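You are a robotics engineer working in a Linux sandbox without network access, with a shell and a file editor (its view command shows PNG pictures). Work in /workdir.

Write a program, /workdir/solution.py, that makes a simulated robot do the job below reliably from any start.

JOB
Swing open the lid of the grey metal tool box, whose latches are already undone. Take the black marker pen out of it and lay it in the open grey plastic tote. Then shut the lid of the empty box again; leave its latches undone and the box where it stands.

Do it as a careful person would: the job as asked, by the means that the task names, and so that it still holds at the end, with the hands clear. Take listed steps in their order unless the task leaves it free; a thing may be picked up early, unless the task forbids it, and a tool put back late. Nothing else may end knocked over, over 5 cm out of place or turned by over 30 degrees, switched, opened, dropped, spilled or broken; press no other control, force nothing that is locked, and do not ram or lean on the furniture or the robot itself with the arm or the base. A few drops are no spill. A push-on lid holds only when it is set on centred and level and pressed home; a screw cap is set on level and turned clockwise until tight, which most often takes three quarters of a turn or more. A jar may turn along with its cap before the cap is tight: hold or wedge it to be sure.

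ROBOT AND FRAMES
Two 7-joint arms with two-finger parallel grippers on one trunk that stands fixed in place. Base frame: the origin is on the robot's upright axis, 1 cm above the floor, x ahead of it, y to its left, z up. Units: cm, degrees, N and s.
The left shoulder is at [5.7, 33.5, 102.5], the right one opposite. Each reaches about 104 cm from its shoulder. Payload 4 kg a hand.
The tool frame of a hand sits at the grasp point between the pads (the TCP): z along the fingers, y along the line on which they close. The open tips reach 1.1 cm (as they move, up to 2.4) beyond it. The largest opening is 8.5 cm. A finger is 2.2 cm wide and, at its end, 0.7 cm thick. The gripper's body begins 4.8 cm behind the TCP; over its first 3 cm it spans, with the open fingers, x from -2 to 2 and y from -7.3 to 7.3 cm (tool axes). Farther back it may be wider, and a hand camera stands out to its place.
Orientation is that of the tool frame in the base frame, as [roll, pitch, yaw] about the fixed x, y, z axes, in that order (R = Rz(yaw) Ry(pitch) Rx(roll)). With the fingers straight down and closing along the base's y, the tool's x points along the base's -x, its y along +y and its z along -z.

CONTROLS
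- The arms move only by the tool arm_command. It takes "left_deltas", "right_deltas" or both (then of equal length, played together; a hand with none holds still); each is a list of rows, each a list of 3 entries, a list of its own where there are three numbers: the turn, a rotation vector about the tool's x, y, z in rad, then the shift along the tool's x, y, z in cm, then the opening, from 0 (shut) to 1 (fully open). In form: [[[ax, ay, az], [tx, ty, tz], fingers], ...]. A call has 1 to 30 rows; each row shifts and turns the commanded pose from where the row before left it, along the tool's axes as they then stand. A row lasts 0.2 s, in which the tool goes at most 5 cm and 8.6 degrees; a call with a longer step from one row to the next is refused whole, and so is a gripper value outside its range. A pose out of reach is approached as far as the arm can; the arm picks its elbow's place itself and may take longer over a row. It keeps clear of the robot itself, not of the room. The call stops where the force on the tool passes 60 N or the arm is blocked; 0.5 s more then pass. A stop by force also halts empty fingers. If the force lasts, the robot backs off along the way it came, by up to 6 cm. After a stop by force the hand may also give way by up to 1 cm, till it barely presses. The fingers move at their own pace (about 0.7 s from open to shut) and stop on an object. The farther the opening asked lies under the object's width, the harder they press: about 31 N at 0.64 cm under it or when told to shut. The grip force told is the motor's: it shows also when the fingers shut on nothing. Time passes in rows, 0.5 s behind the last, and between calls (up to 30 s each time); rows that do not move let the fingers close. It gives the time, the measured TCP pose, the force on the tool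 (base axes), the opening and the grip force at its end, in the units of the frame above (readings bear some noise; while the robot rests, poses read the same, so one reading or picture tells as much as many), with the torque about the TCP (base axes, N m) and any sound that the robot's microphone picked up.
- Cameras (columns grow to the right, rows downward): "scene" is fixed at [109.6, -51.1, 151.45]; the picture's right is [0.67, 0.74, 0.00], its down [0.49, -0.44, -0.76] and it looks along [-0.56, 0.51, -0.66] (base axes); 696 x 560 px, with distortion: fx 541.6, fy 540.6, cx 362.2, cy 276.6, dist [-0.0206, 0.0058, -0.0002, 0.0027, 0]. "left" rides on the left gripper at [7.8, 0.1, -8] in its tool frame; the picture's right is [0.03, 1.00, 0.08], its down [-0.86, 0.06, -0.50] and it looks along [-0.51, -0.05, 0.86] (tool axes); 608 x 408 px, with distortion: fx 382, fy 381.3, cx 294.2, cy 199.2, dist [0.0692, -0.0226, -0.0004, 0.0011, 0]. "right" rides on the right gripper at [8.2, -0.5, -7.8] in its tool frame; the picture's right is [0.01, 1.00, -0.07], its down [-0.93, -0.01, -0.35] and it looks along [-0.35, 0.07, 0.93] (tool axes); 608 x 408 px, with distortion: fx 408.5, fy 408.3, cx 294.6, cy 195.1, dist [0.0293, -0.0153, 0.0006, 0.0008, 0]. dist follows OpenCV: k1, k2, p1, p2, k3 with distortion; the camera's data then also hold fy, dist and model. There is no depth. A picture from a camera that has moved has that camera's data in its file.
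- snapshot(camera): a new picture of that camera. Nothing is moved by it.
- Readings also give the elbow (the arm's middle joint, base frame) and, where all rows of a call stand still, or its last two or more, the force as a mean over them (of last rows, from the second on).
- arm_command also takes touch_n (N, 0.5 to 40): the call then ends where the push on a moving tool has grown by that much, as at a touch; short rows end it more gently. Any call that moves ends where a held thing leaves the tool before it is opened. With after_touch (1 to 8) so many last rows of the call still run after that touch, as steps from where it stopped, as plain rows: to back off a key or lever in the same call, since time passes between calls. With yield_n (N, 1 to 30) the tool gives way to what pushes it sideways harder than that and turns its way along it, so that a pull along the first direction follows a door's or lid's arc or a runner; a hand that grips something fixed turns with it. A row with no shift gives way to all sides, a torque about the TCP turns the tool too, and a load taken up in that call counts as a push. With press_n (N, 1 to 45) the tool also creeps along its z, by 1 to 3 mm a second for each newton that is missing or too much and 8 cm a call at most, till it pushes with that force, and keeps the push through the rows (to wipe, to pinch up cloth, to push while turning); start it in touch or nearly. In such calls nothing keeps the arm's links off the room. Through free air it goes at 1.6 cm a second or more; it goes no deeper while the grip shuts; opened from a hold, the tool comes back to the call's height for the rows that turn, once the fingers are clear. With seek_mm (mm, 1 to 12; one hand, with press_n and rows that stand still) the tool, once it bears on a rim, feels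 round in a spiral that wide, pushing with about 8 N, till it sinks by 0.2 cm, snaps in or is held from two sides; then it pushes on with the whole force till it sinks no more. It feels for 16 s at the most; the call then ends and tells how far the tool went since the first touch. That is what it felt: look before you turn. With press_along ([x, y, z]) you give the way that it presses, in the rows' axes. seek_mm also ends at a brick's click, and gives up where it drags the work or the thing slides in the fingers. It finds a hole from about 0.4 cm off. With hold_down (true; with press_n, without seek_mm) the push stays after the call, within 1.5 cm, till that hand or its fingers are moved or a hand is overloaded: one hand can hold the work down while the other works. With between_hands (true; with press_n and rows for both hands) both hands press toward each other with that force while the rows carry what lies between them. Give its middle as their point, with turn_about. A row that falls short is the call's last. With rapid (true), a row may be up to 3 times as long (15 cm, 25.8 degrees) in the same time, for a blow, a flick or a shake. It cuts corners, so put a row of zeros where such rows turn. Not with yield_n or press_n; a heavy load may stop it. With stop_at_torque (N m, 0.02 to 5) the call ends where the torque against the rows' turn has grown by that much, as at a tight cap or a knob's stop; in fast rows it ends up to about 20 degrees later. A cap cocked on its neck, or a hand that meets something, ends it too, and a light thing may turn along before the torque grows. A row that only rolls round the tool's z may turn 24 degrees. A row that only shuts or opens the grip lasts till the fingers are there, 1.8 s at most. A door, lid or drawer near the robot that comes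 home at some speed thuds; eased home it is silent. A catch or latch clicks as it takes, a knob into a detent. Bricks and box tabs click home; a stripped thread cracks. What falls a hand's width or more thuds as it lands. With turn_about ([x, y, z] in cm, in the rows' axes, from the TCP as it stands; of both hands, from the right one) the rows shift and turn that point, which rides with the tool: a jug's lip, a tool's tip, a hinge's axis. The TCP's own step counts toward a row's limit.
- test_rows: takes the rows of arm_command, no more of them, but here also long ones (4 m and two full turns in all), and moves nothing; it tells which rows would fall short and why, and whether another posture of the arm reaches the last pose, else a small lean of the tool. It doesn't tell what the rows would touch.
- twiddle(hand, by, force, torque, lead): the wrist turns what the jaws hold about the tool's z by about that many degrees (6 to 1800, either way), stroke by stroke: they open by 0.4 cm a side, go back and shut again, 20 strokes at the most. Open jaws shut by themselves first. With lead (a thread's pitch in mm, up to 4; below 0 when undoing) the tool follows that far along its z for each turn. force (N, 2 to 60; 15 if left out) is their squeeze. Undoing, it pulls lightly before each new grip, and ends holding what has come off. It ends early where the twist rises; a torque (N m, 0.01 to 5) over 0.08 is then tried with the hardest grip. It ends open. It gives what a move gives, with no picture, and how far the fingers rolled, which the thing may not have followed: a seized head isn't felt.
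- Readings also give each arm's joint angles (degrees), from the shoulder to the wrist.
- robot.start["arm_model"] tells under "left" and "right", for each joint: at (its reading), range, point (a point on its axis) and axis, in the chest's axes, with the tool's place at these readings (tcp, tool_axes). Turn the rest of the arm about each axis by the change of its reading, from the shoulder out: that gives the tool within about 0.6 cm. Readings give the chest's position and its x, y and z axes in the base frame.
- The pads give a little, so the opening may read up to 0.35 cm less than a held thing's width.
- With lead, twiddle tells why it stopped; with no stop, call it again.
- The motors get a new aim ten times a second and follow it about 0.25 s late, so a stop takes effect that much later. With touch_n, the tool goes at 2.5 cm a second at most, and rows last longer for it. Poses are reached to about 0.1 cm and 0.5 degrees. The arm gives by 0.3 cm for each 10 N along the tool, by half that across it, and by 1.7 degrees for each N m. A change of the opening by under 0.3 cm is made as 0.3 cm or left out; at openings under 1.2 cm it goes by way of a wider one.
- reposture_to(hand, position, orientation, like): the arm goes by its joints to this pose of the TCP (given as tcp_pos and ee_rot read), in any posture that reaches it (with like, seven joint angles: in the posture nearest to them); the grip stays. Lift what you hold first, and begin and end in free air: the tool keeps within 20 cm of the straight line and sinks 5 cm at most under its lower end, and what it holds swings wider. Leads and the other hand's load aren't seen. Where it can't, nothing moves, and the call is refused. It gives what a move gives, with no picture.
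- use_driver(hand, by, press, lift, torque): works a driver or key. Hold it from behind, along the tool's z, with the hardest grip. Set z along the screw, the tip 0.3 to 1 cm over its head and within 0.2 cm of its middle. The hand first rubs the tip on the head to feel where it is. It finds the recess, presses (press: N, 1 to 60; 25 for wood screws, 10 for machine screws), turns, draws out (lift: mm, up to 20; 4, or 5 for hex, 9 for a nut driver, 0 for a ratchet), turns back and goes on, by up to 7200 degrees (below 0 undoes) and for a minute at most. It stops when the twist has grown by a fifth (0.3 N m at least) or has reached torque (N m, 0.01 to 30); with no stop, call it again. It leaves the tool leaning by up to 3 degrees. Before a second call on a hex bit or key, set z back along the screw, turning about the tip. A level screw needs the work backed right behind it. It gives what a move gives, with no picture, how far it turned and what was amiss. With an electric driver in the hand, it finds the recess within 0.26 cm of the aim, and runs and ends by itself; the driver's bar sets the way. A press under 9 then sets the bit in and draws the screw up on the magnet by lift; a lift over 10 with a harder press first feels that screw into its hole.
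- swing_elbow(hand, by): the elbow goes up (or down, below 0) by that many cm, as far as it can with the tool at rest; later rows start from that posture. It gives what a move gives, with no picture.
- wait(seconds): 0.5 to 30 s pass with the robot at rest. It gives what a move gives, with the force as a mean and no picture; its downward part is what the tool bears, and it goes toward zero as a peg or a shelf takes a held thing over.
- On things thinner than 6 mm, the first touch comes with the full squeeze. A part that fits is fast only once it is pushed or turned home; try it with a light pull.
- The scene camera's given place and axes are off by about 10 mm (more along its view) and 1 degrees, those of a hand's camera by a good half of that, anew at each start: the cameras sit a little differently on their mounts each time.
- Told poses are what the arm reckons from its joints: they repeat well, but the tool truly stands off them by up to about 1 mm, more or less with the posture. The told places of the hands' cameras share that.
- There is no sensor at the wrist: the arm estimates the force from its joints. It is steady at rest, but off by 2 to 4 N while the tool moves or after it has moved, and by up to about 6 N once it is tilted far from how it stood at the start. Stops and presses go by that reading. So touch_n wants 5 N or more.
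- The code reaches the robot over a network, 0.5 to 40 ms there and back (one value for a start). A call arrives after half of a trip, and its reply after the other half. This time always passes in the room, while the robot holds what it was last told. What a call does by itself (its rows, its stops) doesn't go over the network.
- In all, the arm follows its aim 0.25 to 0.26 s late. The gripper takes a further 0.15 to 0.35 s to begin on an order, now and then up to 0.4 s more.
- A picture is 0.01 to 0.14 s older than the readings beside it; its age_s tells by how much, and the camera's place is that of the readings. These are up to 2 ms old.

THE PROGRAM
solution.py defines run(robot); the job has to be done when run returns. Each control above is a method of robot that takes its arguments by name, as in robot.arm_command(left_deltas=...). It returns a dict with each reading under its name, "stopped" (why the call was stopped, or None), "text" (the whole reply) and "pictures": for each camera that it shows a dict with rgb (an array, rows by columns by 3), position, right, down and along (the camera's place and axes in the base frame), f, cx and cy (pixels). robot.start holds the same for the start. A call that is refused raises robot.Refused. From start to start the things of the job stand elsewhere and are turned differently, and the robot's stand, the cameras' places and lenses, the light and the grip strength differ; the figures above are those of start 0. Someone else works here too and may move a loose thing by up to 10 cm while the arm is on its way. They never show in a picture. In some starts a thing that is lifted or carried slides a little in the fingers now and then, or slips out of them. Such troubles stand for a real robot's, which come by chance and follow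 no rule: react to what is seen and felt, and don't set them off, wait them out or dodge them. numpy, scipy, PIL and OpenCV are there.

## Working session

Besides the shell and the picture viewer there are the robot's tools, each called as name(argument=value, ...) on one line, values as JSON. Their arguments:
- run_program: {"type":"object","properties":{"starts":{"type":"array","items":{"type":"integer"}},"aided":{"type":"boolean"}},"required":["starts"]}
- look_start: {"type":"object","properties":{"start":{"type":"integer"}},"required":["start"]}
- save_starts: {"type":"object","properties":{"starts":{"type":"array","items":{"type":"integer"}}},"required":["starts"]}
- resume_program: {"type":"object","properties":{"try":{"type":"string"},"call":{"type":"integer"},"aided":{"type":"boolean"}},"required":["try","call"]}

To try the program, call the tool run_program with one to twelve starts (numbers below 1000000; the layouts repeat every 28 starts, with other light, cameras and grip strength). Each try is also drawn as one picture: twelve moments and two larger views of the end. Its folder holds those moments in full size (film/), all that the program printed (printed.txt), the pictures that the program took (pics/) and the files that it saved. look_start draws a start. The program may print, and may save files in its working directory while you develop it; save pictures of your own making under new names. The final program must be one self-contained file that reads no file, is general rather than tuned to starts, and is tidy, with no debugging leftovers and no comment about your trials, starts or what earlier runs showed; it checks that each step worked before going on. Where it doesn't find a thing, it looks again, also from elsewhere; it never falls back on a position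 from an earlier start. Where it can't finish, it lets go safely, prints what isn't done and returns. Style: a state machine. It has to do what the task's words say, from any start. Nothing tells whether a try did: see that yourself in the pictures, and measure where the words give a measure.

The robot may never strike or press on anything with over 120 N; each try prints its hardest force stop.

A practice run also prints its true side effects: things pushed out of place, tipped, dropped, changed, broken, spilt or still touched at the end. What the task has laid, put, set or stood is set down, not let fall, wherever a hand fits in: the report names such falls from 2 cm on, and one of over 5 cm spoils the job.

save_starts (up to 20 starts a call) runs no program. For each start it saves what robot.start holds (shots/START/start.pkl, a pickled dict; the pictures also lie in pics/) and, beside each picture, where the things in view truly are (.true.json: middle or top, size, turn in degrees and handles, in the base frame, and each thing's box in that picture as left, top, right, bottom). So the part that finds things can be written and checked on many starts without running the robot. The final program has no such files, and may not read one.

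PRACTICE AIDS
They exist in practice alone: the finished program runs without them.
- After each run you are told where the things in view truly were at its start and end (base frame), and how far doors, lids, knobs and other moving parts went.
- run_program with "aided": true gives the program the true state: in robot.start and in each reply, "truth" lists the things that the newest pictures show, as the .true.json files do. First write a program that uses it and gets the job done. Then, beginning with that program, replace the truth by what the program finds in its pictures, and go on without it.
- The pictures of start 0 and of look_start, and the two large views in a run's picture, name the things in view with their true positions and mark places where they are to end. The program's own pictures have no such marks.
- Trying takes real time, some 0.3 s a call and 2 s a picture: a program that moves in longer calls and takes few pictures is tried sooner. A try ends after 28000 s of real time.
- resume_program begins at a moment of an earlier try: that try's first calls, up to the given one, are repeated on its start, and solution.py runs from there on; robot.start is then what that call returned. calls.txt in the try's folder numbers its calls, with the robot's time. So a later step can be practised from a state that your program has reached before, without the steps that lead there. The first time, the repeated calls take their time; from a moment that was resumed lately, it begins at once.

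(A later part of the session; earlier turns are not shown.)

```bash
cd /workdir && cat src/c_vision.py
```

```text
# ------------------------------------------------------------------------------- vision

MOUNT_PLAY = np.array([0.5, 0.5, 0.7, 0.6, 0.6, 0.6])
POSE_PLAY = np.array([0.06, 0.06, 0.06, 0.12, 0.12, 0.12])
UNKNOWN = np.array([3, 3, 1, 5, 0.05])
SLIDING = np.array([3, 3, 0.02, 5, 0.0005])


class Shot:
    """An undistorted picture with its camera, and the pose of the hand that carries it."""
    DIRECTIONS = 16

    def __init__(self, picture, mount=None, hand=None, hidden=()):
        self.picture, self.hand = picture, hand
        self.lens = np.array([[picture["f"], 0, picture["cx"]],
                              [0, picture.get("fy", picture["f"]), picture["cy"]], [0, 0, 1.0]])
        self.told_eye = np.array(picture["position"], float)
        self.told_axes = Rotation.from_matrix(
            np.array([picture["right"], picture["down"], picture["along"]], float).T).as_matrix()
        self.correct(np.zeros(6) if mount is None else mount)
        rgb = np.asarray(picture["rgb"], np.float32)
        maps = cv2.initUndistortRectifyMap(self.lens, np.array(picture.get("dist", np.zeros(5)), float),
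                                           None, self.lens, rgb.shape[1::-1], cv2.CV_32FC1)
        rgb = cv2.remap(rgb, *maps, cv2.INTER_LINEAR, borderMode=cv2.BORDER_REPLICATE)
        self.rgb = cv2.GaussianBlur(rgb, (0, 0), 0.6)
        self.tone = np.log(self.rgb.mean(axis=2) + 8)
        clear = cv2.remap(np.ones(rgb.shape[:2], np.uint8), *maps, cv2.INTER_NEAREST)
        clear = cv2.erode(clear, np.ones((7, 7), np.uint8), borderValue=0)
        for points in hidden:
            outline = self.project(hand.world(points)).astype(np.int32)
            cv2.fillConvexPoly(clear, cv2.convexHull(outline), 0)
        self.clear = clear.astype(np.float32)

    def correct(self, error):
        """Correct the camera's told place by a shift and a turn in its own axes."""
        self.eye = self.told_eye + self.told_axes @ error[:3]
        self.axes = self.told_axes @ cv2.Rodrigues(np.radians(error[3:]))[0]

    def project(self, points):
        p = (points - self.eye) @ self.axes
        return p[..., :2] / np.maximum(p[..., 2:], 0.5) * self.lens.diagonal()[:2] + self.lens[:2, 2]

    @staticmethod
    def read(image, pixels):
        flat = np.clip(pixels, -9, 9999).astype(np.float32).reshape(len(pixels), -1, 2)
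        values = cv2.remap(image, flat, None, cv2.INTER_LINEAR, borderMode=cv2.BORDER_REPLICATE)
        return values.reshape(pixels.shape[:-1] + image.shape[2:])

    def edge_maps(self, slack):
        """For each direction, how surely an edge lies within `slack` pixels: first the
        maps for edges that brighten that way, then those for edges of either sign."""
        tone = cv2.GaussianBlur(self.tone, (0, 0), 0.9)
        gx, gy = (cv2.Sobel(tone, cv2.CV_32F, *order) / 8 for order in ((1, 0), (0, 1)))
        size, angle = np.hypot(gx, gy), np.arctan2(gy, gx)
        sure = np.clip((size - 1.5 * np.median(size)) / 0.03, 0, 1)
        sure *= size / (cv2.dilate(size, np.ones((3, 3), np.uint8)) + 1e-6)
        disc = cv2.getStructuringElement(cv2.MORPH_ELLIPSE, (2 * slack + 1,) * 2)
        signed = np.array([
            cv2.dilate(sure * np.maximum(np.cos(angle - 2 * np.pi * k / self.DIRECTIONS), 0) ** 12, disc)
            for k in range(self.DIRECTIONS)])
        maps = np.concatenate([signed, np.maximum(signed, np.roll(signed, self.DIRECTIONS // 2, 0))])
        maps[:, self.clear == 0] = 0.3
        return maps


class Outline:
    """Points along a model's edges as one shot sees them, and the pixels matched to them."""

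    def __init__(self, shot, model, place):
        edges = model(place.local(shot.eye))
        counts = [e.samples for e in edges]
        self.shot = shot
        self.parts = np.repeat([e.part for e in edges], counts)
        self.points = np.concatenate([np.linspace(e.start, e.end, 2 * e.samples + 1)[1::2] for e in edges])
        along = np.repeat([unit(np.subtract(e.end, e.start)) for e in edges], counts, axis=0)
        dark = np.repeat([e.dark for e in edges], counts, axis=0)
        self.pixels = shot.project(place.world(self.points))
        self.along = unit(shot.project(place.world(self.points + 0.1 * along)) - self.pixels)
        self.across = self.along[:, ::-1] * (-1, 1)
        to_dark = shot.project(place.world(self.points + 0.1 * dark)) - self.pixels
        self.sign = -np.sign((to_dark * self.across).sum(axis=1)) * dark.any(axis=1)
        self.visible = shot.read(shot.clear, self.pixels) > 0.99
        self.found = np.zeros(len(self.points), bool)

    def scores(self, maps, place, shifts):
        """How well the outline lies on the edge maps for each of many shifts of its place."""
        shot, sign, across = self.shot, self.sign[::2], self.across[::2]
        angle = np.arctan2(across[:, 1], across[:, 0]) + np.pi * (sign < 0)
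        layer = np.rint(angle / (2 * np.pi) * shot.DIRECTIONS).astype(int) % shot.DIRECTIONS
        layer += shot.DIRECTIONS * (sign == 0)
        to_image = shot.axes @ shot.lens.T
        points = ((place.world(self.points[::2]) - shot.eye) @ to_image).astype(np.float32)
        shifts = (shifts @ to_image).astype(np.float32)
        u, v, depth = (points[:, k] + shifts[:, k, None] for k in range(3))
        depth = np.maximum(depth, 1)
        columns = np.clip(u / depth + 0.5, 0, maps.shape[2] - 1).astype(int)
        rows = np.clip(v / depth + 0.5, 0, maps.shape[1] - 1).astype(int)
        return maps[layer, rows, columns].mean(axis=1)

    def match(self, reach):
        """Move each pixel across its edge to the likeliest edge within `reach` pixels."""
        steps = np.arange(-reach - 1.5, reach + 1.6, 0.5)
        grid = (self.pixels[:, None, None] + steps[:, None, None] * self.across[:, None, None]
                + np.arange(-3, 4)[:, None] * self.along[:, None, None])
        profile = self.shot.read(self.shot.rgb, grid).mean(axis=2)
        rise = (profile[:, 4:] - profile[:, :-4]) / 2
        size = np.where(self.sign[:, None] == 0, np.sqrt((rise ** 2).mean(axis=2)),
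                        self.sign[:, None] * rise.mean(axis=2))
        before, here, after = size[:, :-2], size[:, 1:-1], size[:, 2:]
        contrast = here / (profile[:, 3:-3].mean(axis=2) + 8)
        merit = np.where((here > before) & (here >= after) & (contrast > 0.014),
                         np.sqrt(np.clip(contrast, 0, 0.08)) * np.exp(-(steps[3:-3] / reach) ** 2), 0)
        best = np.arange(len(merit)), merit.argmax(axis=1)
        bend = np.minimum(before[best] - 2 * here[best] + after[best], -1e-6)
        offset = steps[3:-3][best[1]] + np.clip(0.25 * (before[best] - after[best]) / bend, -0.5, 0.5)
        self.found = self.visible & (merit[best] > 0)
        self.pixels = self.pixels + offset[:, None] * self.across
        return self

    def misfit(self, place):
        offset = self.shot.project(place.world(self.points[self.found])) - self.pixels[self.found]
        return (offset * self.across[self.found]).sum(axis=1)

    def support(self, part=""):
        """The share of a part's visible points at which an edge was found."""
        chosen = self.visible & np.char.startswith(self.parts, part)
        return self.found[chosen].mean() if chosen.sum() >= 3 else 0.0


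def soften(pixels):
    """Residuals whose squares grow only slowly for stray matches."""
    return np.sign(pixels) * np.sqrt(np.log1p((pixels / 0.8) ** 2))


def refine(shots, model, place, freedom, reaches=(6, 3, 2)):
    """Fit a place to some shots; its five figures may change by about `freedom`."""
    def residuals(v):
        fitted = place.changed(v * freedom)
        return np.concatenate([soften(outline.misfit(fitted)) for outline in outlines] + [v])

    change = np.zeros(5)
    for reach in reaches:
        outlines = [Outline(shot, model, place.changed(change * freedom)).match(reach) for shot in shots]
        change = least_squares(residuals, change, method="lm", max_nfev=200).x
    return place.changed(change * freedom)


def search(shot, model, near, span, yaw_span, scales, freedom):
    """The best place of a model within `span` cm and `yaw_span` degrees of `near`, with its outline."""
    maps = shot.edge_maps(max(2, round(0.5 * shot.lens[0, 0] / np.linalg.norm(near.origin - shot.eye))))
    steps = np.arange(-span, span + 0.1, 1.0)
    shifts = np.array([(x, y, 0) for x in steps for y in steps])
    guesses = []
    for yaw, scale in product(np.arange(-yaw_span, yaw_span + 0.1, 3.0), scales):
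        place = Place(near.origin, near.yaw + yaw, scale)
        score = Outline(shot, model, place).scores(maps, place, shifts)
        guesses.append((score.max(), replace(place, origin=near.origin + shifts[score.argmax()])))
    guesses.sort(key=lambda guess: -guess[0])
    places = [refine([shot], model, place, freedom) for _, place in guesses[:10]]
    fits = [(place, Outline(shot, model, place).match(1.5)) for place in places]
    return max(fits, key=lambda fit: np.where(fit[1].visible, fit[1].found, 0.5).mean())


def find_pads(shots):
    """The outline of the open pads in a blend of some shots, where only they stay dark and sharp."""
    mean = np.mean([np.asarray(shot.picture["rgb"], float) ** 3 for shot in shots], axis=0) ** (1 / 3)
    shot = Shot({**shots[-1].picture, "rgb": mean}, hand=shots[-1].hand)
    across, along = np.arange(-2.0, 2.01, 0.07), np.arange(-2.1, 2.11, 0.15)
    shifts = np.stack(np.meshgrid(across, across, along), axis=-1).reshape(-1, 3)
    score = Outline(shot, Pads.edges, shot.hand).scores(shot.edge_maps(2), shot.hand, -shifts @ shot.axes.T)
    error = np.append(shifts[score.argmax()], np.zeros(3))

    def residuals(v):
        shot.correct(v)
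        return np.append(soften(outline.misfit(shot.hand)), v / MOUNT_PLAY)

    for reach in (5, 3, 2):
        shot.correct(error)
        outline = Outline(shot, Pads.edges, shot.hand).match(reach)
        error = least_squares(residuals, error, method="lm", max_nfev=200).x
    return outline


def calibrate(outlines, pads, place, felt_top=None):
    """Fit the box's place and the camera's mount error to outlines in several shots and to the felt
    height of the lid. Also tells by how many times their play the hand's poses would have to be off."""
    def errors(v):
        mount, slips = v[5:11] * MOUNT_PLAY, v[11:].reshape(-1, 6) * POSE_PLAY
        return place.changed(v[:5] * UNKNOWN), mount, slips

    def residuals(v):
        fitted, mount, slips = errors(v)
        pads.shot.correct(mount)
        for outline, slip in zip(outlines, slips):
            outline.shot.correct(mount + slip)
        pixels = [outline.misfit(fitted) for outline in outlines] + [pads.misfit(pads.shot.hand)]
        height = [] if felt_top is None else [(fitted.world(Box.TOP * Z)[2] - felt_top) / 0.07]
        return np.concatenate([loss(np.concatenate(pixels)), height, v])

    best = np.zeros(11 + 6 * len(outlines))
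    for loss in (np.asarray, soften):
        best = least_squares(residuals, best, method="lm", max_nfev=2000).x
    return *errors(best)[:2], np.abs(best[11:]).max()


def level_grid(place, half_x, half_y, cell):
    """Points of a level grid round a place, rows along its y and columns along its x."""
    x, y = np.meshgrid(np.arange(-half_x, half_x, cell), np.arange(-half_y, half_y, cell))
    return place.world(np.stack([x, y, np.zeros_like(x)], axis=-1))


def marker_scores(tone, cell, stretch):
    """For each cell of a grid, how much the tones round it look like the pen lying along the rows.
    `stretch` is the pen's seen length against its true one, below 0 with the cap to the left."""
    def at(image, along, across=0.0):
        return np.roll(image, (-round(across / cell), -round(stretch * along / cell)), (0, 1))

    strip, dot = (cv2.blur(tone, (2 * round(abs(stretch) * half / cell) + 1, 3)) for half in (1.5, 0.2))
    cap, barrel = at(strip, 4.2), np.minimum(at(strip, -0.2), at(strip, -4))
    band = np.minimum(barrel - cap, at(dot, 0.9) - at(dot, 2.8))
    beside_cap = np.minimum(at(strip, 4.2, -1.8), at(strip, 4.2, 1.8))
    beside_barrel = np.maximum(at(strip, -2, -1.5), at(strip, -2, 1.5))
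    return (np.tanh(band / 0.8) + 0.8 * np.tanh((beside_cap - cap) / 0.35)
            + 0.8 * np.tanh(np.maximum(barrel - beside_barrel, -0.05) / 0.35)
            + 0.6 * np.tanh((at(dot, -5.2) - at(dot, -6.4)) / 0.5))


def spot_marker(shot, centre):
    """Streaks in a shot that may be the pen, each as its two ends on the level plane through `centre`."""
    cell, guesses, streaks = 0.25, [], []
    for heading in range(0, 180, 5):
        grid = level_grid(Place(centre, heading), 30, 27, cell)
        pixels = shot.project(grid)
        tone, clear = shot.read(shot.tone, pixels), shot.read(shot.clear, pixels)
        for stretch, way in product(1.12 ** np.arange(-9, 4), (1, -1)):
            seen = cv2.blur(clear, (round(12 * stretch / cell), 5)) > 0.9
            score = marker_scores(tone, cell, way * stretch) * seen
            half = way * stretch * Marker.HALF * turn(Z, heading) @ X
            guesses.append((score.max(), grid.reshape(-1, 3)[score.argmax()] + np.array([-half, half])))
    for score, ends in sorted(guesses, key=lambda guess: -guess[0]):
        if score > 1.5 and len(streaks) < 20 and all(np.abs(ends - other).max() > 1.5 for other in streaks):
            streaks.append(ends)
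    return streaks


def meet(eyes, points):
    """Where the rays from the eyes through the points come nearest each other, and by how much they miss."""
    rays = unit(points - eyes)
    across = np.eye(3) - rays[:, :, None] * rays[:, None]
    point = np.linalg.lstsq(across.sum(axis=0), np.einsum("kij,kj->i", across, eyes), rcond=None)[0]
    return point, np.abs(np.einsum("kij,kj->ki", across, point - eyes)).max()


def fit_marker(shots, pen, freedom):
    """The pen fitted to the shots, and the share of its edges that they show; 0 if it isn't there."""
    reach = 0.8 * shots[0].lens[0, 0] / np.linalg.norm(pen.origin - shots[0].eye)
    pen = refine(shots, Marker.edges, pen, freedom, (reach, 0.7 * reach, 0.4 * reach))
    outlines = [Outline(shot, Marker.edges, pen).match(max(1.5, reach / 4)) for shot in shots]
    shown = all(o.support("barrel") > 0.65 and o.support("cap") > 0.4 and o.support("band") > 0.3 for o in outlines)
    return pen, shown * np.mean([outline.support() for outline in outlines])


def find_marker(sightings):
    """The pen that the last of some (shot, streaks) shows together with an earlier one, or None."""
    (shot, streaks), fits = sightings[-1], [(None, 0.7)]
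    for other, other_streaks in sightings[:-1]:
        eyes = np.array([shot.eye, other.eye])
        for pair in product(streaks, other_streaks):
            (plug, cap), misses = zip(*(meet(eyes, ends) for ends in np.stack(pair, axis=1)))
            if max(misses) < 0.6 and abs(np.linalg.norm(cap - plug) - 2 * Marker.HALF) < 4:
                guess = Marker.along((plug + cap) / 2, cap - plug)
                fits.append(fit_marker([shot, other], guess, np.array([1, 1, 3, 10, 20])))
    return max(fits, key=lambda fit: fit[1])[0]


def find_clutter(shot, tote, floor_z):
    """Things in the tote, as obstacles in its frame. A long patch on its floor is a tool
    lying flat; a short one may be a tool standing on its end."""
    floor = replace(tote, origin=np.append(tote.origin[:2], floor_z + 0.5))
    grid = level_grid(floor, Tote.FLOOR_X + 2, Tote.FLOOR_Y + 2, 0.25)
    local = tote.local(grid).astype(np.float32)
    tone = cv2.GaussianBlur(shot.read(shot.tone, shot.project(grid)), (0, 0), 0.5)
    smooth = cv2.medianBlur(np.clip((tone - 2) * 70, 0, 255).astype(np.uint8), 17) / 70 + 2
    to_walls = (Tote.FLOOR_X, Tote.FLOOR_Y) - np.abs(local[..., :2])
    inside = (to_walls.min(axis=-1) > 0.3) & (to_walls.sum(axis=-1) > 3.5)
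    odd = np.abs(tone - smooth) * inside * (shot.read(shot.clear, shot.project(grid)) > 0.99)
    patches = cv2.morphologyEx((odd > 0.1).astype(np.uint8), cv2.MORPH_CLOSE, np.ones((7, 7), np.uint8))
    count, labels = cv2.connectedComponents(patches)
    clutter = []
    for patch in (labels == k for k in range(1, count)):
        if (odd[patch] > 0.2).sum() >= 5:
            middle, size, angle = cv2.minAreaRect(local[patch][:, :2].copy())
            height = 5.0 if max(size) > 12 else 21.0
            clutter.append((Pose(np.append(middle, local[0, 0, 2] + height / 2), turn(Z, angle)),
                            np.append(size, height) / 2))
    return clutter
```

```bash
cd /workdir && cat src/d_hand.py src/e_plan.py
```

```text
# ------------------------------------------------------------------------------ the arms

MAX_OPENING = 8.5
UPPER_ARM, FOREARM, WRIST_TO_TCP = 42.1, 31.4, 31.0
WRIST_REACH = (27.0, 70.5)
WRIST_BEND = 114.0


def tip_reach(opening):
    """How far the finger tips reach beyond the TCP; their links swing them out as they close."""
    return 1.1 + np.sqrt(5.71 ** 2 - (opening / 2 - 0.52) ** 2) - 4.32


def finger_blocks(opening, margin):
    """Low and high corners, in the tool frame, of boxes round the pads and finger links."""
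    tip, half = tip_reach(opening), opening / 2
    blocks = [((-1.1, half, tip - 1.2), (1.1, half + 0.9, tip)),
              ((-1.1, half, tip - 3.8), (1.1, half + 1.6, tip - 1.2)),
              ((-1.9, half, -7.0), (1.9, half + 3.3, tip - 3.8))]
    blocks = [np.array(block) + [[-margin], [margin]] for block in blocks]
    return blocks + [block * (1, -1, 1) for block in blocks]


def corners(block):
    return np.array(list(product(*block.T)))


def hand_axes(heading, pitch, roll=0.0):
    """Fingers down with the camera towards `heading`, then pitched so that they point that way."""
    return turn(Z, heading) @ turn(X, roll) @ turn(Y, -pitch) @ np.diag([1.0, -1, -1])


def heading_of(pose):
    return bearing(np.cross(Z, pose.axes[:, 1]))


class Arm:
    """One arm with its camera; it turns poses in the base frame into rows."""
    MAX_ROWS = 30

    def __init__(self, robot, side):
        self.robot, self.side, self.reply = robot, side, robot.start
        self.aim, self.opening_asked = self.pose, MAX_OPENING
        model, start = robot.start["arm_model"][side], Shot(robot.start["pictures"][side])
        self.shoulder = robot.start["chest position"] + model["point"][1] @ np.array(robot.start["chest axes"])
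        self.roll_sign = np.sign(np.dot(model["axis"][6], model["tool_axes"][2]))
        self.camera = Pose(self.aim.local(start.eye), self.aim.axes.T @ start.axes)
        self.home = Pose(self.shoulder + (40, 0, 26), hand_axes(0, 20))
        self.mount = None

    def read(self, name):
        return self.reply[f"{self.side}_{name}"]

    @property
    def pose(self):
        return Pose(np.array(self.read("tcp_pos"), float),
                    Rotation.from_euler("xyz", self.read("ee_rot"), degrees=True).as_matrix())

    @property
    def opening(self):
        return self.read("gripper_width")

    def wrist(self, pose):
        return pose.drawn_back(WRIST_TO_TCP).origin - self.shoulder

    def within_reach(self, pose):
        """Whether the arm, with its elbow up, can take a pose or each of a stack of them."""
        wrist = self.wrist(pose)
        distance, along = np.linalg.norm(wrist, axis=-1), unit(wrist)
        sag = np.arccos(np.clip((distance ** 2 + FOREARM ** 2 - UPPER_ARM ** 2) / (2 * distance * FOREARM), -1, 1))
        fingers = pose.axes[:, 2]
        straight = np.cos(sag) * (along @ fingers) - np.sin(sag) * (unit(Z - along[..., 2:] * along) @ fingers)
        return (WRIST_REACH[0] < distance) & (distance < WRIST_REACH[1]) & (straight > np.cos(np.radians(WRIST_BEND)))

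    def raised(self, pose, height):
        """The pose moved up towards a height, as far as it stays within reach."""
        poses = (pose.at_height(z) for z in np.arange(height, pose.origin[2], -1.0))
        return next(filter(self.within_reach, poses), pose)

    @cache
    def spheres(self, opening):
        """Rows of (x, y, z, radius) that cover hand, camera and wrist in the tool frame."""
        tip, half, share = tip_reach(opening), opening / 2, opening / MAX_OPENING
        joint = np.array([0, half + 2.1, tip - 5.3, 1.5])
        knuckle = np.array([0, 5.1 + 0.7 * share, -6.4 - 2.3 * share, 1.5])
        side = np.array([(x, half + 0.4, tip - z, 0.5) for x in (-0.7, 0, 0.7) for z in (0.4, 1.2, 2.0)]
                        + [(0, half + 0.9, tip - 2.8, 1.2), (0, half + 1.5, tip - 4.2, 1.5), joint,
                           (joint + knuckle) / 2, knuckle, (0, 1, -9, 3.9), (5.5, 2.2, -17, 3.0)])
        middle = [(0, 0, -z, 4.7) for z in range(13, 34, 3)]
        middle += [(*self.camera.world((0, 0, -1.2)), 3.2), (5, 0, -10, 2.5)]
        return np.vstack([side, side * (1, -1, 1, 1), middle])

    def rows(self, poses, step, turn_step):
        rows, here, fingers = [], self.aim, self.opening_asked / MAX_OPENING
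        for there in poses:
            spin = Rotation.from_matrix(here.axes.T @ there.axes).as_rotvec()
            shift = there.origin - here.origin
            count = int(max(np.linalg.norm(shift) / step, np.degrees(np.linalg.norm(spin)) / turn_step)) + 1
            for k in range(count):
                axes = here.axes @ Rotation.from_rotvec(spin * k / count).as_matrix()
                rows.append([(spin / count).tolist(), (shift / count @ axes).tolist(), fingers])
            here = there
        return rows

    def can_follow(self, poses):
        reply = self.robot.test_rows(**{f"{self.side}_deltas": self.rows(poses, 100, 100)})
        return f"{self.side} hand would fall short" not in reply

    def move(self, poses, step=4.0, **options):
        """Pass through the poses; False if the arm was stopped or fell short."""
        rows = self.rows(poses, step, 8.0)
        for first in range(0, len(rows), self.MAX_ROWS):
            self.reply = self.robot.arm_command(
                **{f"{self.side}_deltas": rows[first:first + self.MAX_ROWS]}, **options)
            if self.reply["stopped"] or "out of reach" in self.reply["text"]:
                self.aim = self.pose
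                return False
        arrived = np.linalg.norm(self.pose.origin - poses[-1].origin) < 1.5
        self.aim = poses[-1] if arrived else self.pose
        return arrived

    def way_to(self, start, end):
        """Poses along the straight line, rolling round the way that the last joint has room for."""
        lean = Rotation.align_vectors(end.axes[:, 2], start.axes[:, 2])[0]
        roll = np.degrees(Rotation.from_matrix((lean.as_matrix() @ start.axes).T @ end.axes).as_rotvec()[2])
        swing = wrap(bearing(self.wrist(end)) - bearing(self.wrist(start)))
        last_joint = self.roll_sign * self.read("joint angles")[6] + roll + swing
        roll += wrap(last_joint) - last_joint
        return [Pose(start.origin + t * (end.origin - start.origin),
                     (lean ** t).as_matrix() @ start.axes @ turn(Z, t * roll)) for t in np.linspace(0, 1, 7)]

    def travel(self, target):
        """Go through free air: up, across and down. Starts anew from the home posture
        if the present one can't get there or arrives with the shoulder near its end."""
        def go():
            height = max(self.aim.origin[2], target.origin[2])
            path = self.way_to(self.raised(self.aim, height), self.raised(target, height)) + [target]
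            return self.can_follow(path) and self.move(path)

        return go() and abs(self.read("joint angles")[0]) < 120 or self.unwind() and go()

    def unwind(self):
        """High above the bench, take the home posture, with all joints well inside their ranges."""
        home = self.home.origin
        self.move([self.raised(self.aim, home[2]), self.raised(Pose(home - 10 * Z, self.aim.axes), home[2])])
        if self.aim.origin[2] < home[2] - 12:
            return False
        angles = Rotation.from_matrix(self.home.axes).as_euler("xyz", degrees=True)
        try:
            self.reply = self.robot.reposture_to(hand=self.side, position=home.tolist(),
                                                 orientation=angles.tolist(), like=[0, 5, 0, 75, 0, 75, 0])
        except self.robot.Refused:
            return False
        self.aim = self.pose
        return not self.reply["stopped"]

    def grip(self, opening):
        self.opening_asked = float(opening)
        self.move([self.aim] * 2)
        return self.opening

    def viewing(self, eye, at, heading):
        """The hand pose whose camera looks from `eye` to `at`, the picture's top towards `heading`.
        An eye that is too far off is drawn in towards the shoulder."""
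        inward = unit((self.shoulder - eye) * (1, 1, 0))
        for spot in eye + np.arange(0, 25)[:, None] * inward:
            along = unit(at - spot)
            right = unit(np.cross(along, turn(Z, heading) @ X))
            axes = np.column_stack([right, np.cross(along, right), along]) @ self.camera.axes.T
            pose = Pose(spot - axes @ self.camera.origin, axes)
            if np.linalg.norm(self.wrist(pose)) < WRIST_REACH[1]:
                break
        return pose

    def shoot(self, held=None):
        """A picture with the arm at rest; `held` is the pen in the tool frame, to be masked out."""
        self.reply = self.robot.wait(seconds=0.5)
        picture = self.robot.snapshot(camera=self.side)["pictures"][self.side]
        hidden = [corners(b) for b in finger_blocks(self.opening, 0.7 if self.mount is None else 0.15)]
        if held:
            hidden.append((held.points()[:, None] + corners(np.outer((-1.2, 1.2), (1, 1, 1)))).reshape(-1, 3))
        return Shot(picture, self.mount, self.pose, hidden)


# ------------------------------------------------------------------------------ planning

LIP_BITE = 0.35
LID_GAP = 0.03
POISE = 4.0
PEN_WIDTH = (1.25, 2.35)
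PEN_SPOTS = (0, -1.5, -3, -4.5, -5.7, 3.3, 4.5, 5.7)
RELEASE_OPENING = 3.2


def beyond(offsets):
    """The distance from a block, given how far a point lies outside each pair of its faces."""
    return np.linalg.norm(np.maximum(offsets, 0), axis=-1) + np.minimum(offsets.max(axis=-1), 0)


def block(frame, scale, low, high):
    """A block between two corners in a frame. Each obstacle is a function: the distance of points from it."""
    def distance(points):
        p = (points - frame.origin) @ frame.axes / scale
        return scale * beyond(np.maximum(low - p, p - high))

    return distance


def wall(place, half, corner, thickness, depth, taper=0.0):
    """The wall round a level opening with rounded corners, from the opening down."""
    def distance(points):
        p = place.local(points)
        out = beyond(np.abs(p[..., :2]) - half + corner) - corner - taper * p[..., 2]
        offsets = np.maximum(-out, out - thickness), np.maximum(p[..., 2] - 0.3, -depth - p[..., 2])
        return place.scale * beyond(np.stack(offsets, axis=-1))

    return distance


def open_box_obstacles(box):
    lid = Pose(box.origin, box.axes @ turn(Y, Box.OPEN))
    opening = replace(box, origin=box.world((Box.FRONT + Box.BACK) / 2 * X))
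    return [wall(opening, np.array([(Box.BACK - Box.FRONT) / 2, Box.HALF]) - 0.4, 0, 0.4, -Box.FOOT),
            block(lid, box.scale, (Box.LIP_EDGE, -Box.HALF, Box.RIM), (Box.BACK, Box.HALF, Box.BAR_Z)),
            block(box, box.scale, (Box.FRONT - 2, -Box.LATCH_HALF, -5), (Box.FRONT, Box.LATCH_HALF, Box.RIM))]


def tote_obstacles(tote, clutter):
    half = np.array([Tote.HALF_X, Tote.HALF_Y]) - Tote.RIM_WIDTH
    things = [block(Pose(tote.world(pose.origin), tote.axes @ pose.axes), tote.scale, -size, size)
              for pose, size in clutter]
    return things + [wall(tote, half, 1.0, Tote.RIM_WIDTH, 3.5),
                     wall(tote, half, 2.0, 0.6, Tote.HEIGHT + 1, (half[0] - Tote.FLOOR_X) / Tote.HEIGHT)]


def swept(poses, spheres):
    """The spheres of the tool frame at all of the poses."""
    return np.vstack([np.column_stack([pose.world(spheres[:, :3]), spheres[:, 3]]) for pose in poses])


def clearance(spheres, obstacles):
    """The least gap between the obstacles and a set of spheres, or each of a stack of sets."""
    return np.min([(distance(spheres[..., :3]) - spheres[..., 3]).min(axis=-1) for distance in obstacles], axis=0)


def lowest(spheres):
    return (spheres[:, 2] - spheres[:, 3]).min()


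def pen_spheres(pen):
    return np.insert(pen.points(), 3, Marker.RADIUS, axis=1)


def line(pose, shift):
    return [pose.shifted(step) for step in np.linspace(0, shift, 8)]


def shaft(pose, height):
    return line(pose, (height - pose.origin[2]) * Z)


def carried(pose, held, height):
    """The pose raised or lowered so that the held pen's lower end is at a height."""
    return pose.shifted((height + Marker.RADIUS - pose.world(held.points())[:, 2].min()) * Z)


def level_pitch(axis):
    """The hand's pitch at which a pen with this axis in the tool frame lies level."""
    return wrap(np.degrees(np.arctan2(axis[2], axis[0])), 180)


def lip_pose(arm, box, angle):
    """The hand pose that pinches the lip's ends at a lid angle. The hand turns with the lid as far
    as the arm's reach allows; for the rest the lip pivots between the pads, which bite as deep
    as their corners let them without touching the lid at either end of the swing."""
    def at_lip(angle, pitch):
        pivot = (Box.LIP_EDGE + LIP_BITE, 0, (Box.LIP_TOP + Box.LIP_UNDER) / 2)
        return Pose(box.world(turn(Y, angle) @ pivot), hand_axes(box.yaw, pitch))

    def first_in_reach(angle, pitches):
        return next((pitch for pitch in pitches if all(
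            arm.within_reach(at_lip(angle, pitch).drawn_back(1.5 + back)) for back in (0, POISE))), pitches[-1])

    shut_pitch, open_pitch = first_in_reach(0, range(50, 31, -2)), first_in_reach(Box.OPEN, range(12, 51, 2))
    leans = np.radians([shut_pitch - 90, open_pitch + Box.OPEN - 90])
    room = (Box.FRONT - Box.LIP_EDGE - LIP_BITE) * box.scale - LID_GAP - Pads.SIDE * np.abs(np.sin(leans))
    aside, bite = np.linalg.solve(np.column_stack([np.sin(leans), np.cos(leans)]), room)
    pose = at_lip(angle, shut_pitch + (open_pitch - shut_pitch) * angle / Box.OPEN)
    return pose.shifted(-pose.axes @ (aside, 0, tip_reach(2 * Box.LIP_HALF * box.scale) - bite))


@dataclass(frozen=True)
class Contact:
    """How a hand gets at the pen: a pinch, or a stroke of the shut fingertips that draws it along.
    `way_out` is the hand's shift from there to where it can go straight up."""
    merit: float
    pose: Pose
    opening: float
    stroke: np.ndarray = (0, 0, 0)
    way_out: np.ndarray = None


def pinches(pen, floor_z, wanted_pitch):
    """Ways to pinch the pen without touching the floor."""
    rolls = (0, -7, 7, -14, 14, -22, 22, -30, 30, -45, 45, -65, 65, 90)
    for side, roll, pitch in product((1, -1), rolls, {wanted_pitch, *range(-50, 51, 10)}):
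        closing = side * pen.axes @ turn(X, roll) @ Y
        if abs(slope(closing)) > 35:
            continue
        down = unit(closing[2] * closing - Z)
        axes = np.column_stack([np.cross(closing, down), closing, down]) @ turn(Y, pitch)
        ease = (-0.05 * abs(level_pitch(pen.axis @ axes) - wanted_pitch) - 0.08 * abs(slope(closing))
                - 0.04 * max(abs(pitch) - 30, 0) + axes[:, 0] @ (0.3, -0.4, 0))
        for along, aside, opening in product((0, -1.5, -3, -4.5, -5.7, 3.3, 4.5, 5.7), (0, -0.6, 0.6), (4.4, 3.2, 2.6)):
            point = pen.world(along * X) - aside * axes[:, 0]
            corner = Pads.SIDE * abs(axes[2, 0]) + (opening / 2 + 0.7) * abs(axes[2, 1])
            bite = min((point[2] - floor_z - 0.1 - corner) / -axes[2, 2], 1.0)
            if bite + 0.5 * abs(np.sin(np.radians(pitch))) > 0:
                merit = ease + 0.4 * opening + min(bite, 0.4) * 3 - 0.2 * abs(along) - 1.5 * abs(aside)
                yield Contact(merit, Pose(point, axes).drawn_back(tip_reach(2 * Marker.RADIUS) - bite), opening)


def strokes(pen, goal):
    """Ways to draw the pen towards a goal; they rank below any sound pinch."""
    way, level = (goal - pen.origin) * (1, 1, 0), turn(Z, bearing(pen.axis))
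    lengths = [length for length in (1.5, 2.5, 5, 9) if length < np.linalg.norm(way)]
    for heading, roll, lean in product(range(0, 360, 15), np.linspace(-33, 33, 13), (0, -14, 14)):
        axes = level @ turn(X, roll) @ turn(Y, lean) @ hand_axes(heading, 0)
        for along, length in product((0, -2.5, -5, 4.5), lengths):
            lead = along * pen.axis @ unit(way) - 0.5 * abs(along)
            merit = -4.5 + 0.7 * np.log(length) + 0.2 * lead - 0.04 * np.hypot(roll, lean)
            pose = Pose(pen.world(along * X), axes).drawn_back(tip_reach(0) + Marker.RADIUS)
            yield Contact(merit, pose, 0.0, length * unit(way))


def best_contact(arm, contacts, pen, floor_z, obstacles, height):
    """The best of some contacts for which the arm has reach and room, with its way out, or None."""
    best, enough = None, 1.0
    snug = min(clearance(pen_spheres(pen), obstacles), 0) - 0.3
    for contact in sorted(contacts, key=lambda contact: -contact.merit):
        if best and contact.merit + 3 * enough <= best.merit:
            break
        pose, spheres = contact.pose, arm.spheres(contact.opening)
        in_place, held = swept([pose], spheres), pen.seen_from(pose)
        if lowest(in_place) < floor_z - 0.2 or clearance(in_place, obstacles) < 0.1 or not arm.within_reach(pose):
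            continue
        for detour, way_out in enumerate((5 * Z, -6 * pose.axes[:, 2], -14 * pose.axes[:, 2])):
            top = carried(pose.shifted(way_out), held, height)
            path = line(pose, way_out) + shaft(pose.shifted(way_out), top.origin[2])
            room = clearance(swept(path + line(pose, contact.stroke), spheres), obstacles)
            merit = contact.merit + 3 * min(room, enough) - 0.3 * detour
            if (room > 0.1 and (not best or merit > best.merit) and arm.within_reach(top)
                    and (not contact.opening or clearance(swept(path, pen_spheres(held)), obstacles) > snug)):
                best = replace(contact, merit=merit, way_out=way_out)
    return best


def lowering(held, axes):
    """Hand poses that lay the held pen level with its middle at the origin, and the pen as it then lies.
    A slanting pen is stood on its lower end and tipped over that, turning between the pads."""
    fingertips = corners(finger_blocks(2 * Marker.RADIUS, 0)[0] * [(1, -2, 1), (1, 1, 1)])
    grip = held.world(held.local(fingertips.mean(axis=0)) * X)
    to_foot = min((held.points()[[0, -1]] - grip) @ axes.T, key=lambda point: point[2])
    length, way = np.linalg.norm(to_foot), unit(to_foot * (1, 1, 0))
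    foot = (Marker.HALF - Marker.RADIUS) * way
    least = max(0.1 - Marker.RADIUS - ((fingertips - grip) @ axes.T)[:, 2].min(), 0)
    heights = np.linspace(max(-to_foot[2], least), least, int(-to_foot[2]) + 2)
    path = [Pose(foot - np.sqrt(max(length ** 2 - z ** 2, 0)) * way + z * Z - axes @ grip, axes) for z in heights]
    return path, Marker.along(np.zeros(3), way)


def layings(arm, held, tote, floor_z, obstacles, height, heading_now):
    """Ways to lay the held pen on the tote's floor, best first, as (merit, hand poses)."""
    spheres, level, enough, ways = arm.spheres(RELEASE_OPENING), level_pitch(held.axis), 3.5, []
    grid = np.array(list(product(np.arange(-4.5, 4.6, 1.5), np.arange(-8, 10.1, 2), [0])))
    spots = tote.world(grid) * (1, 1, 0) + (floor_z + Marker.RADIUS) * Z
    turns = [(0.06 * abs(roll) + 0.006 * abs(tote.yaw + heading - heading_now) + 0.12 * abs(pitch - level),
              tote.yaw + heading, pitch, roll)
             for heading, pitch, roll in product(range(-150, 136, 15), (level, *range(-40, 41, 10)), (0, -5, 5))
             if pitch == level or 8 < abs(pitch - level) < 85]
    for cost, *angles in sorted(turns):
        if len(ways) > 12 and enough - cost < max(merit for merit, _ in ways):
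            break
        path, lying = lowering(held, hand_axes(*angles))
        way_in = shaft(path[0], carried(path[0], held, height).origin[2] - spots[0, 2])
        cloud = np.vstack([swept(way_in + path[1:], spheres), swept(way_in, pen_spheres(held)), pen_spheres(lying)])
        near = arm.within_reach(way_in[-1].shifted(spots)) & arm.within_reach(path[-1].shifted(spots))
        if not near.any() or lowest(cloud) < -Marker.RADIUS - 0.2:
            continue
        room = clearance(cloud + np.insert(spots[near], 3, 0, axis=1)[:, None], obstacles)
        merits = np.where(room > 0.3, np.minimum(room, enough) - 0.05 * np.linalg.norm(grid[near], axis=1), -np.inf)
        if room.max() > 0.3:
            ways.append((merits.max() - cost, [pose.shifted(spots[near][merits.argmax()]) for pose in path]))
    return sorted(ways, key=lambda way: -way[0])


def best_pitch(arm, tote, floor_z, obstacles, height):
    """The hand's pitch on the pen that suits laying it: upright holds best, pitched reaches farther."""
    def merit(pitch):
        held = Marker.along(2.0 * Z, X @ hand_axes(0, pitch))
        ways = layings(arm, held, tote, floor_z, obstacles, height, -90)
        return ways[0][0] - 0.04 * pitch if ways else -np.inf

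    return max((22, 16, 10, 28, 0), key=merit)
```

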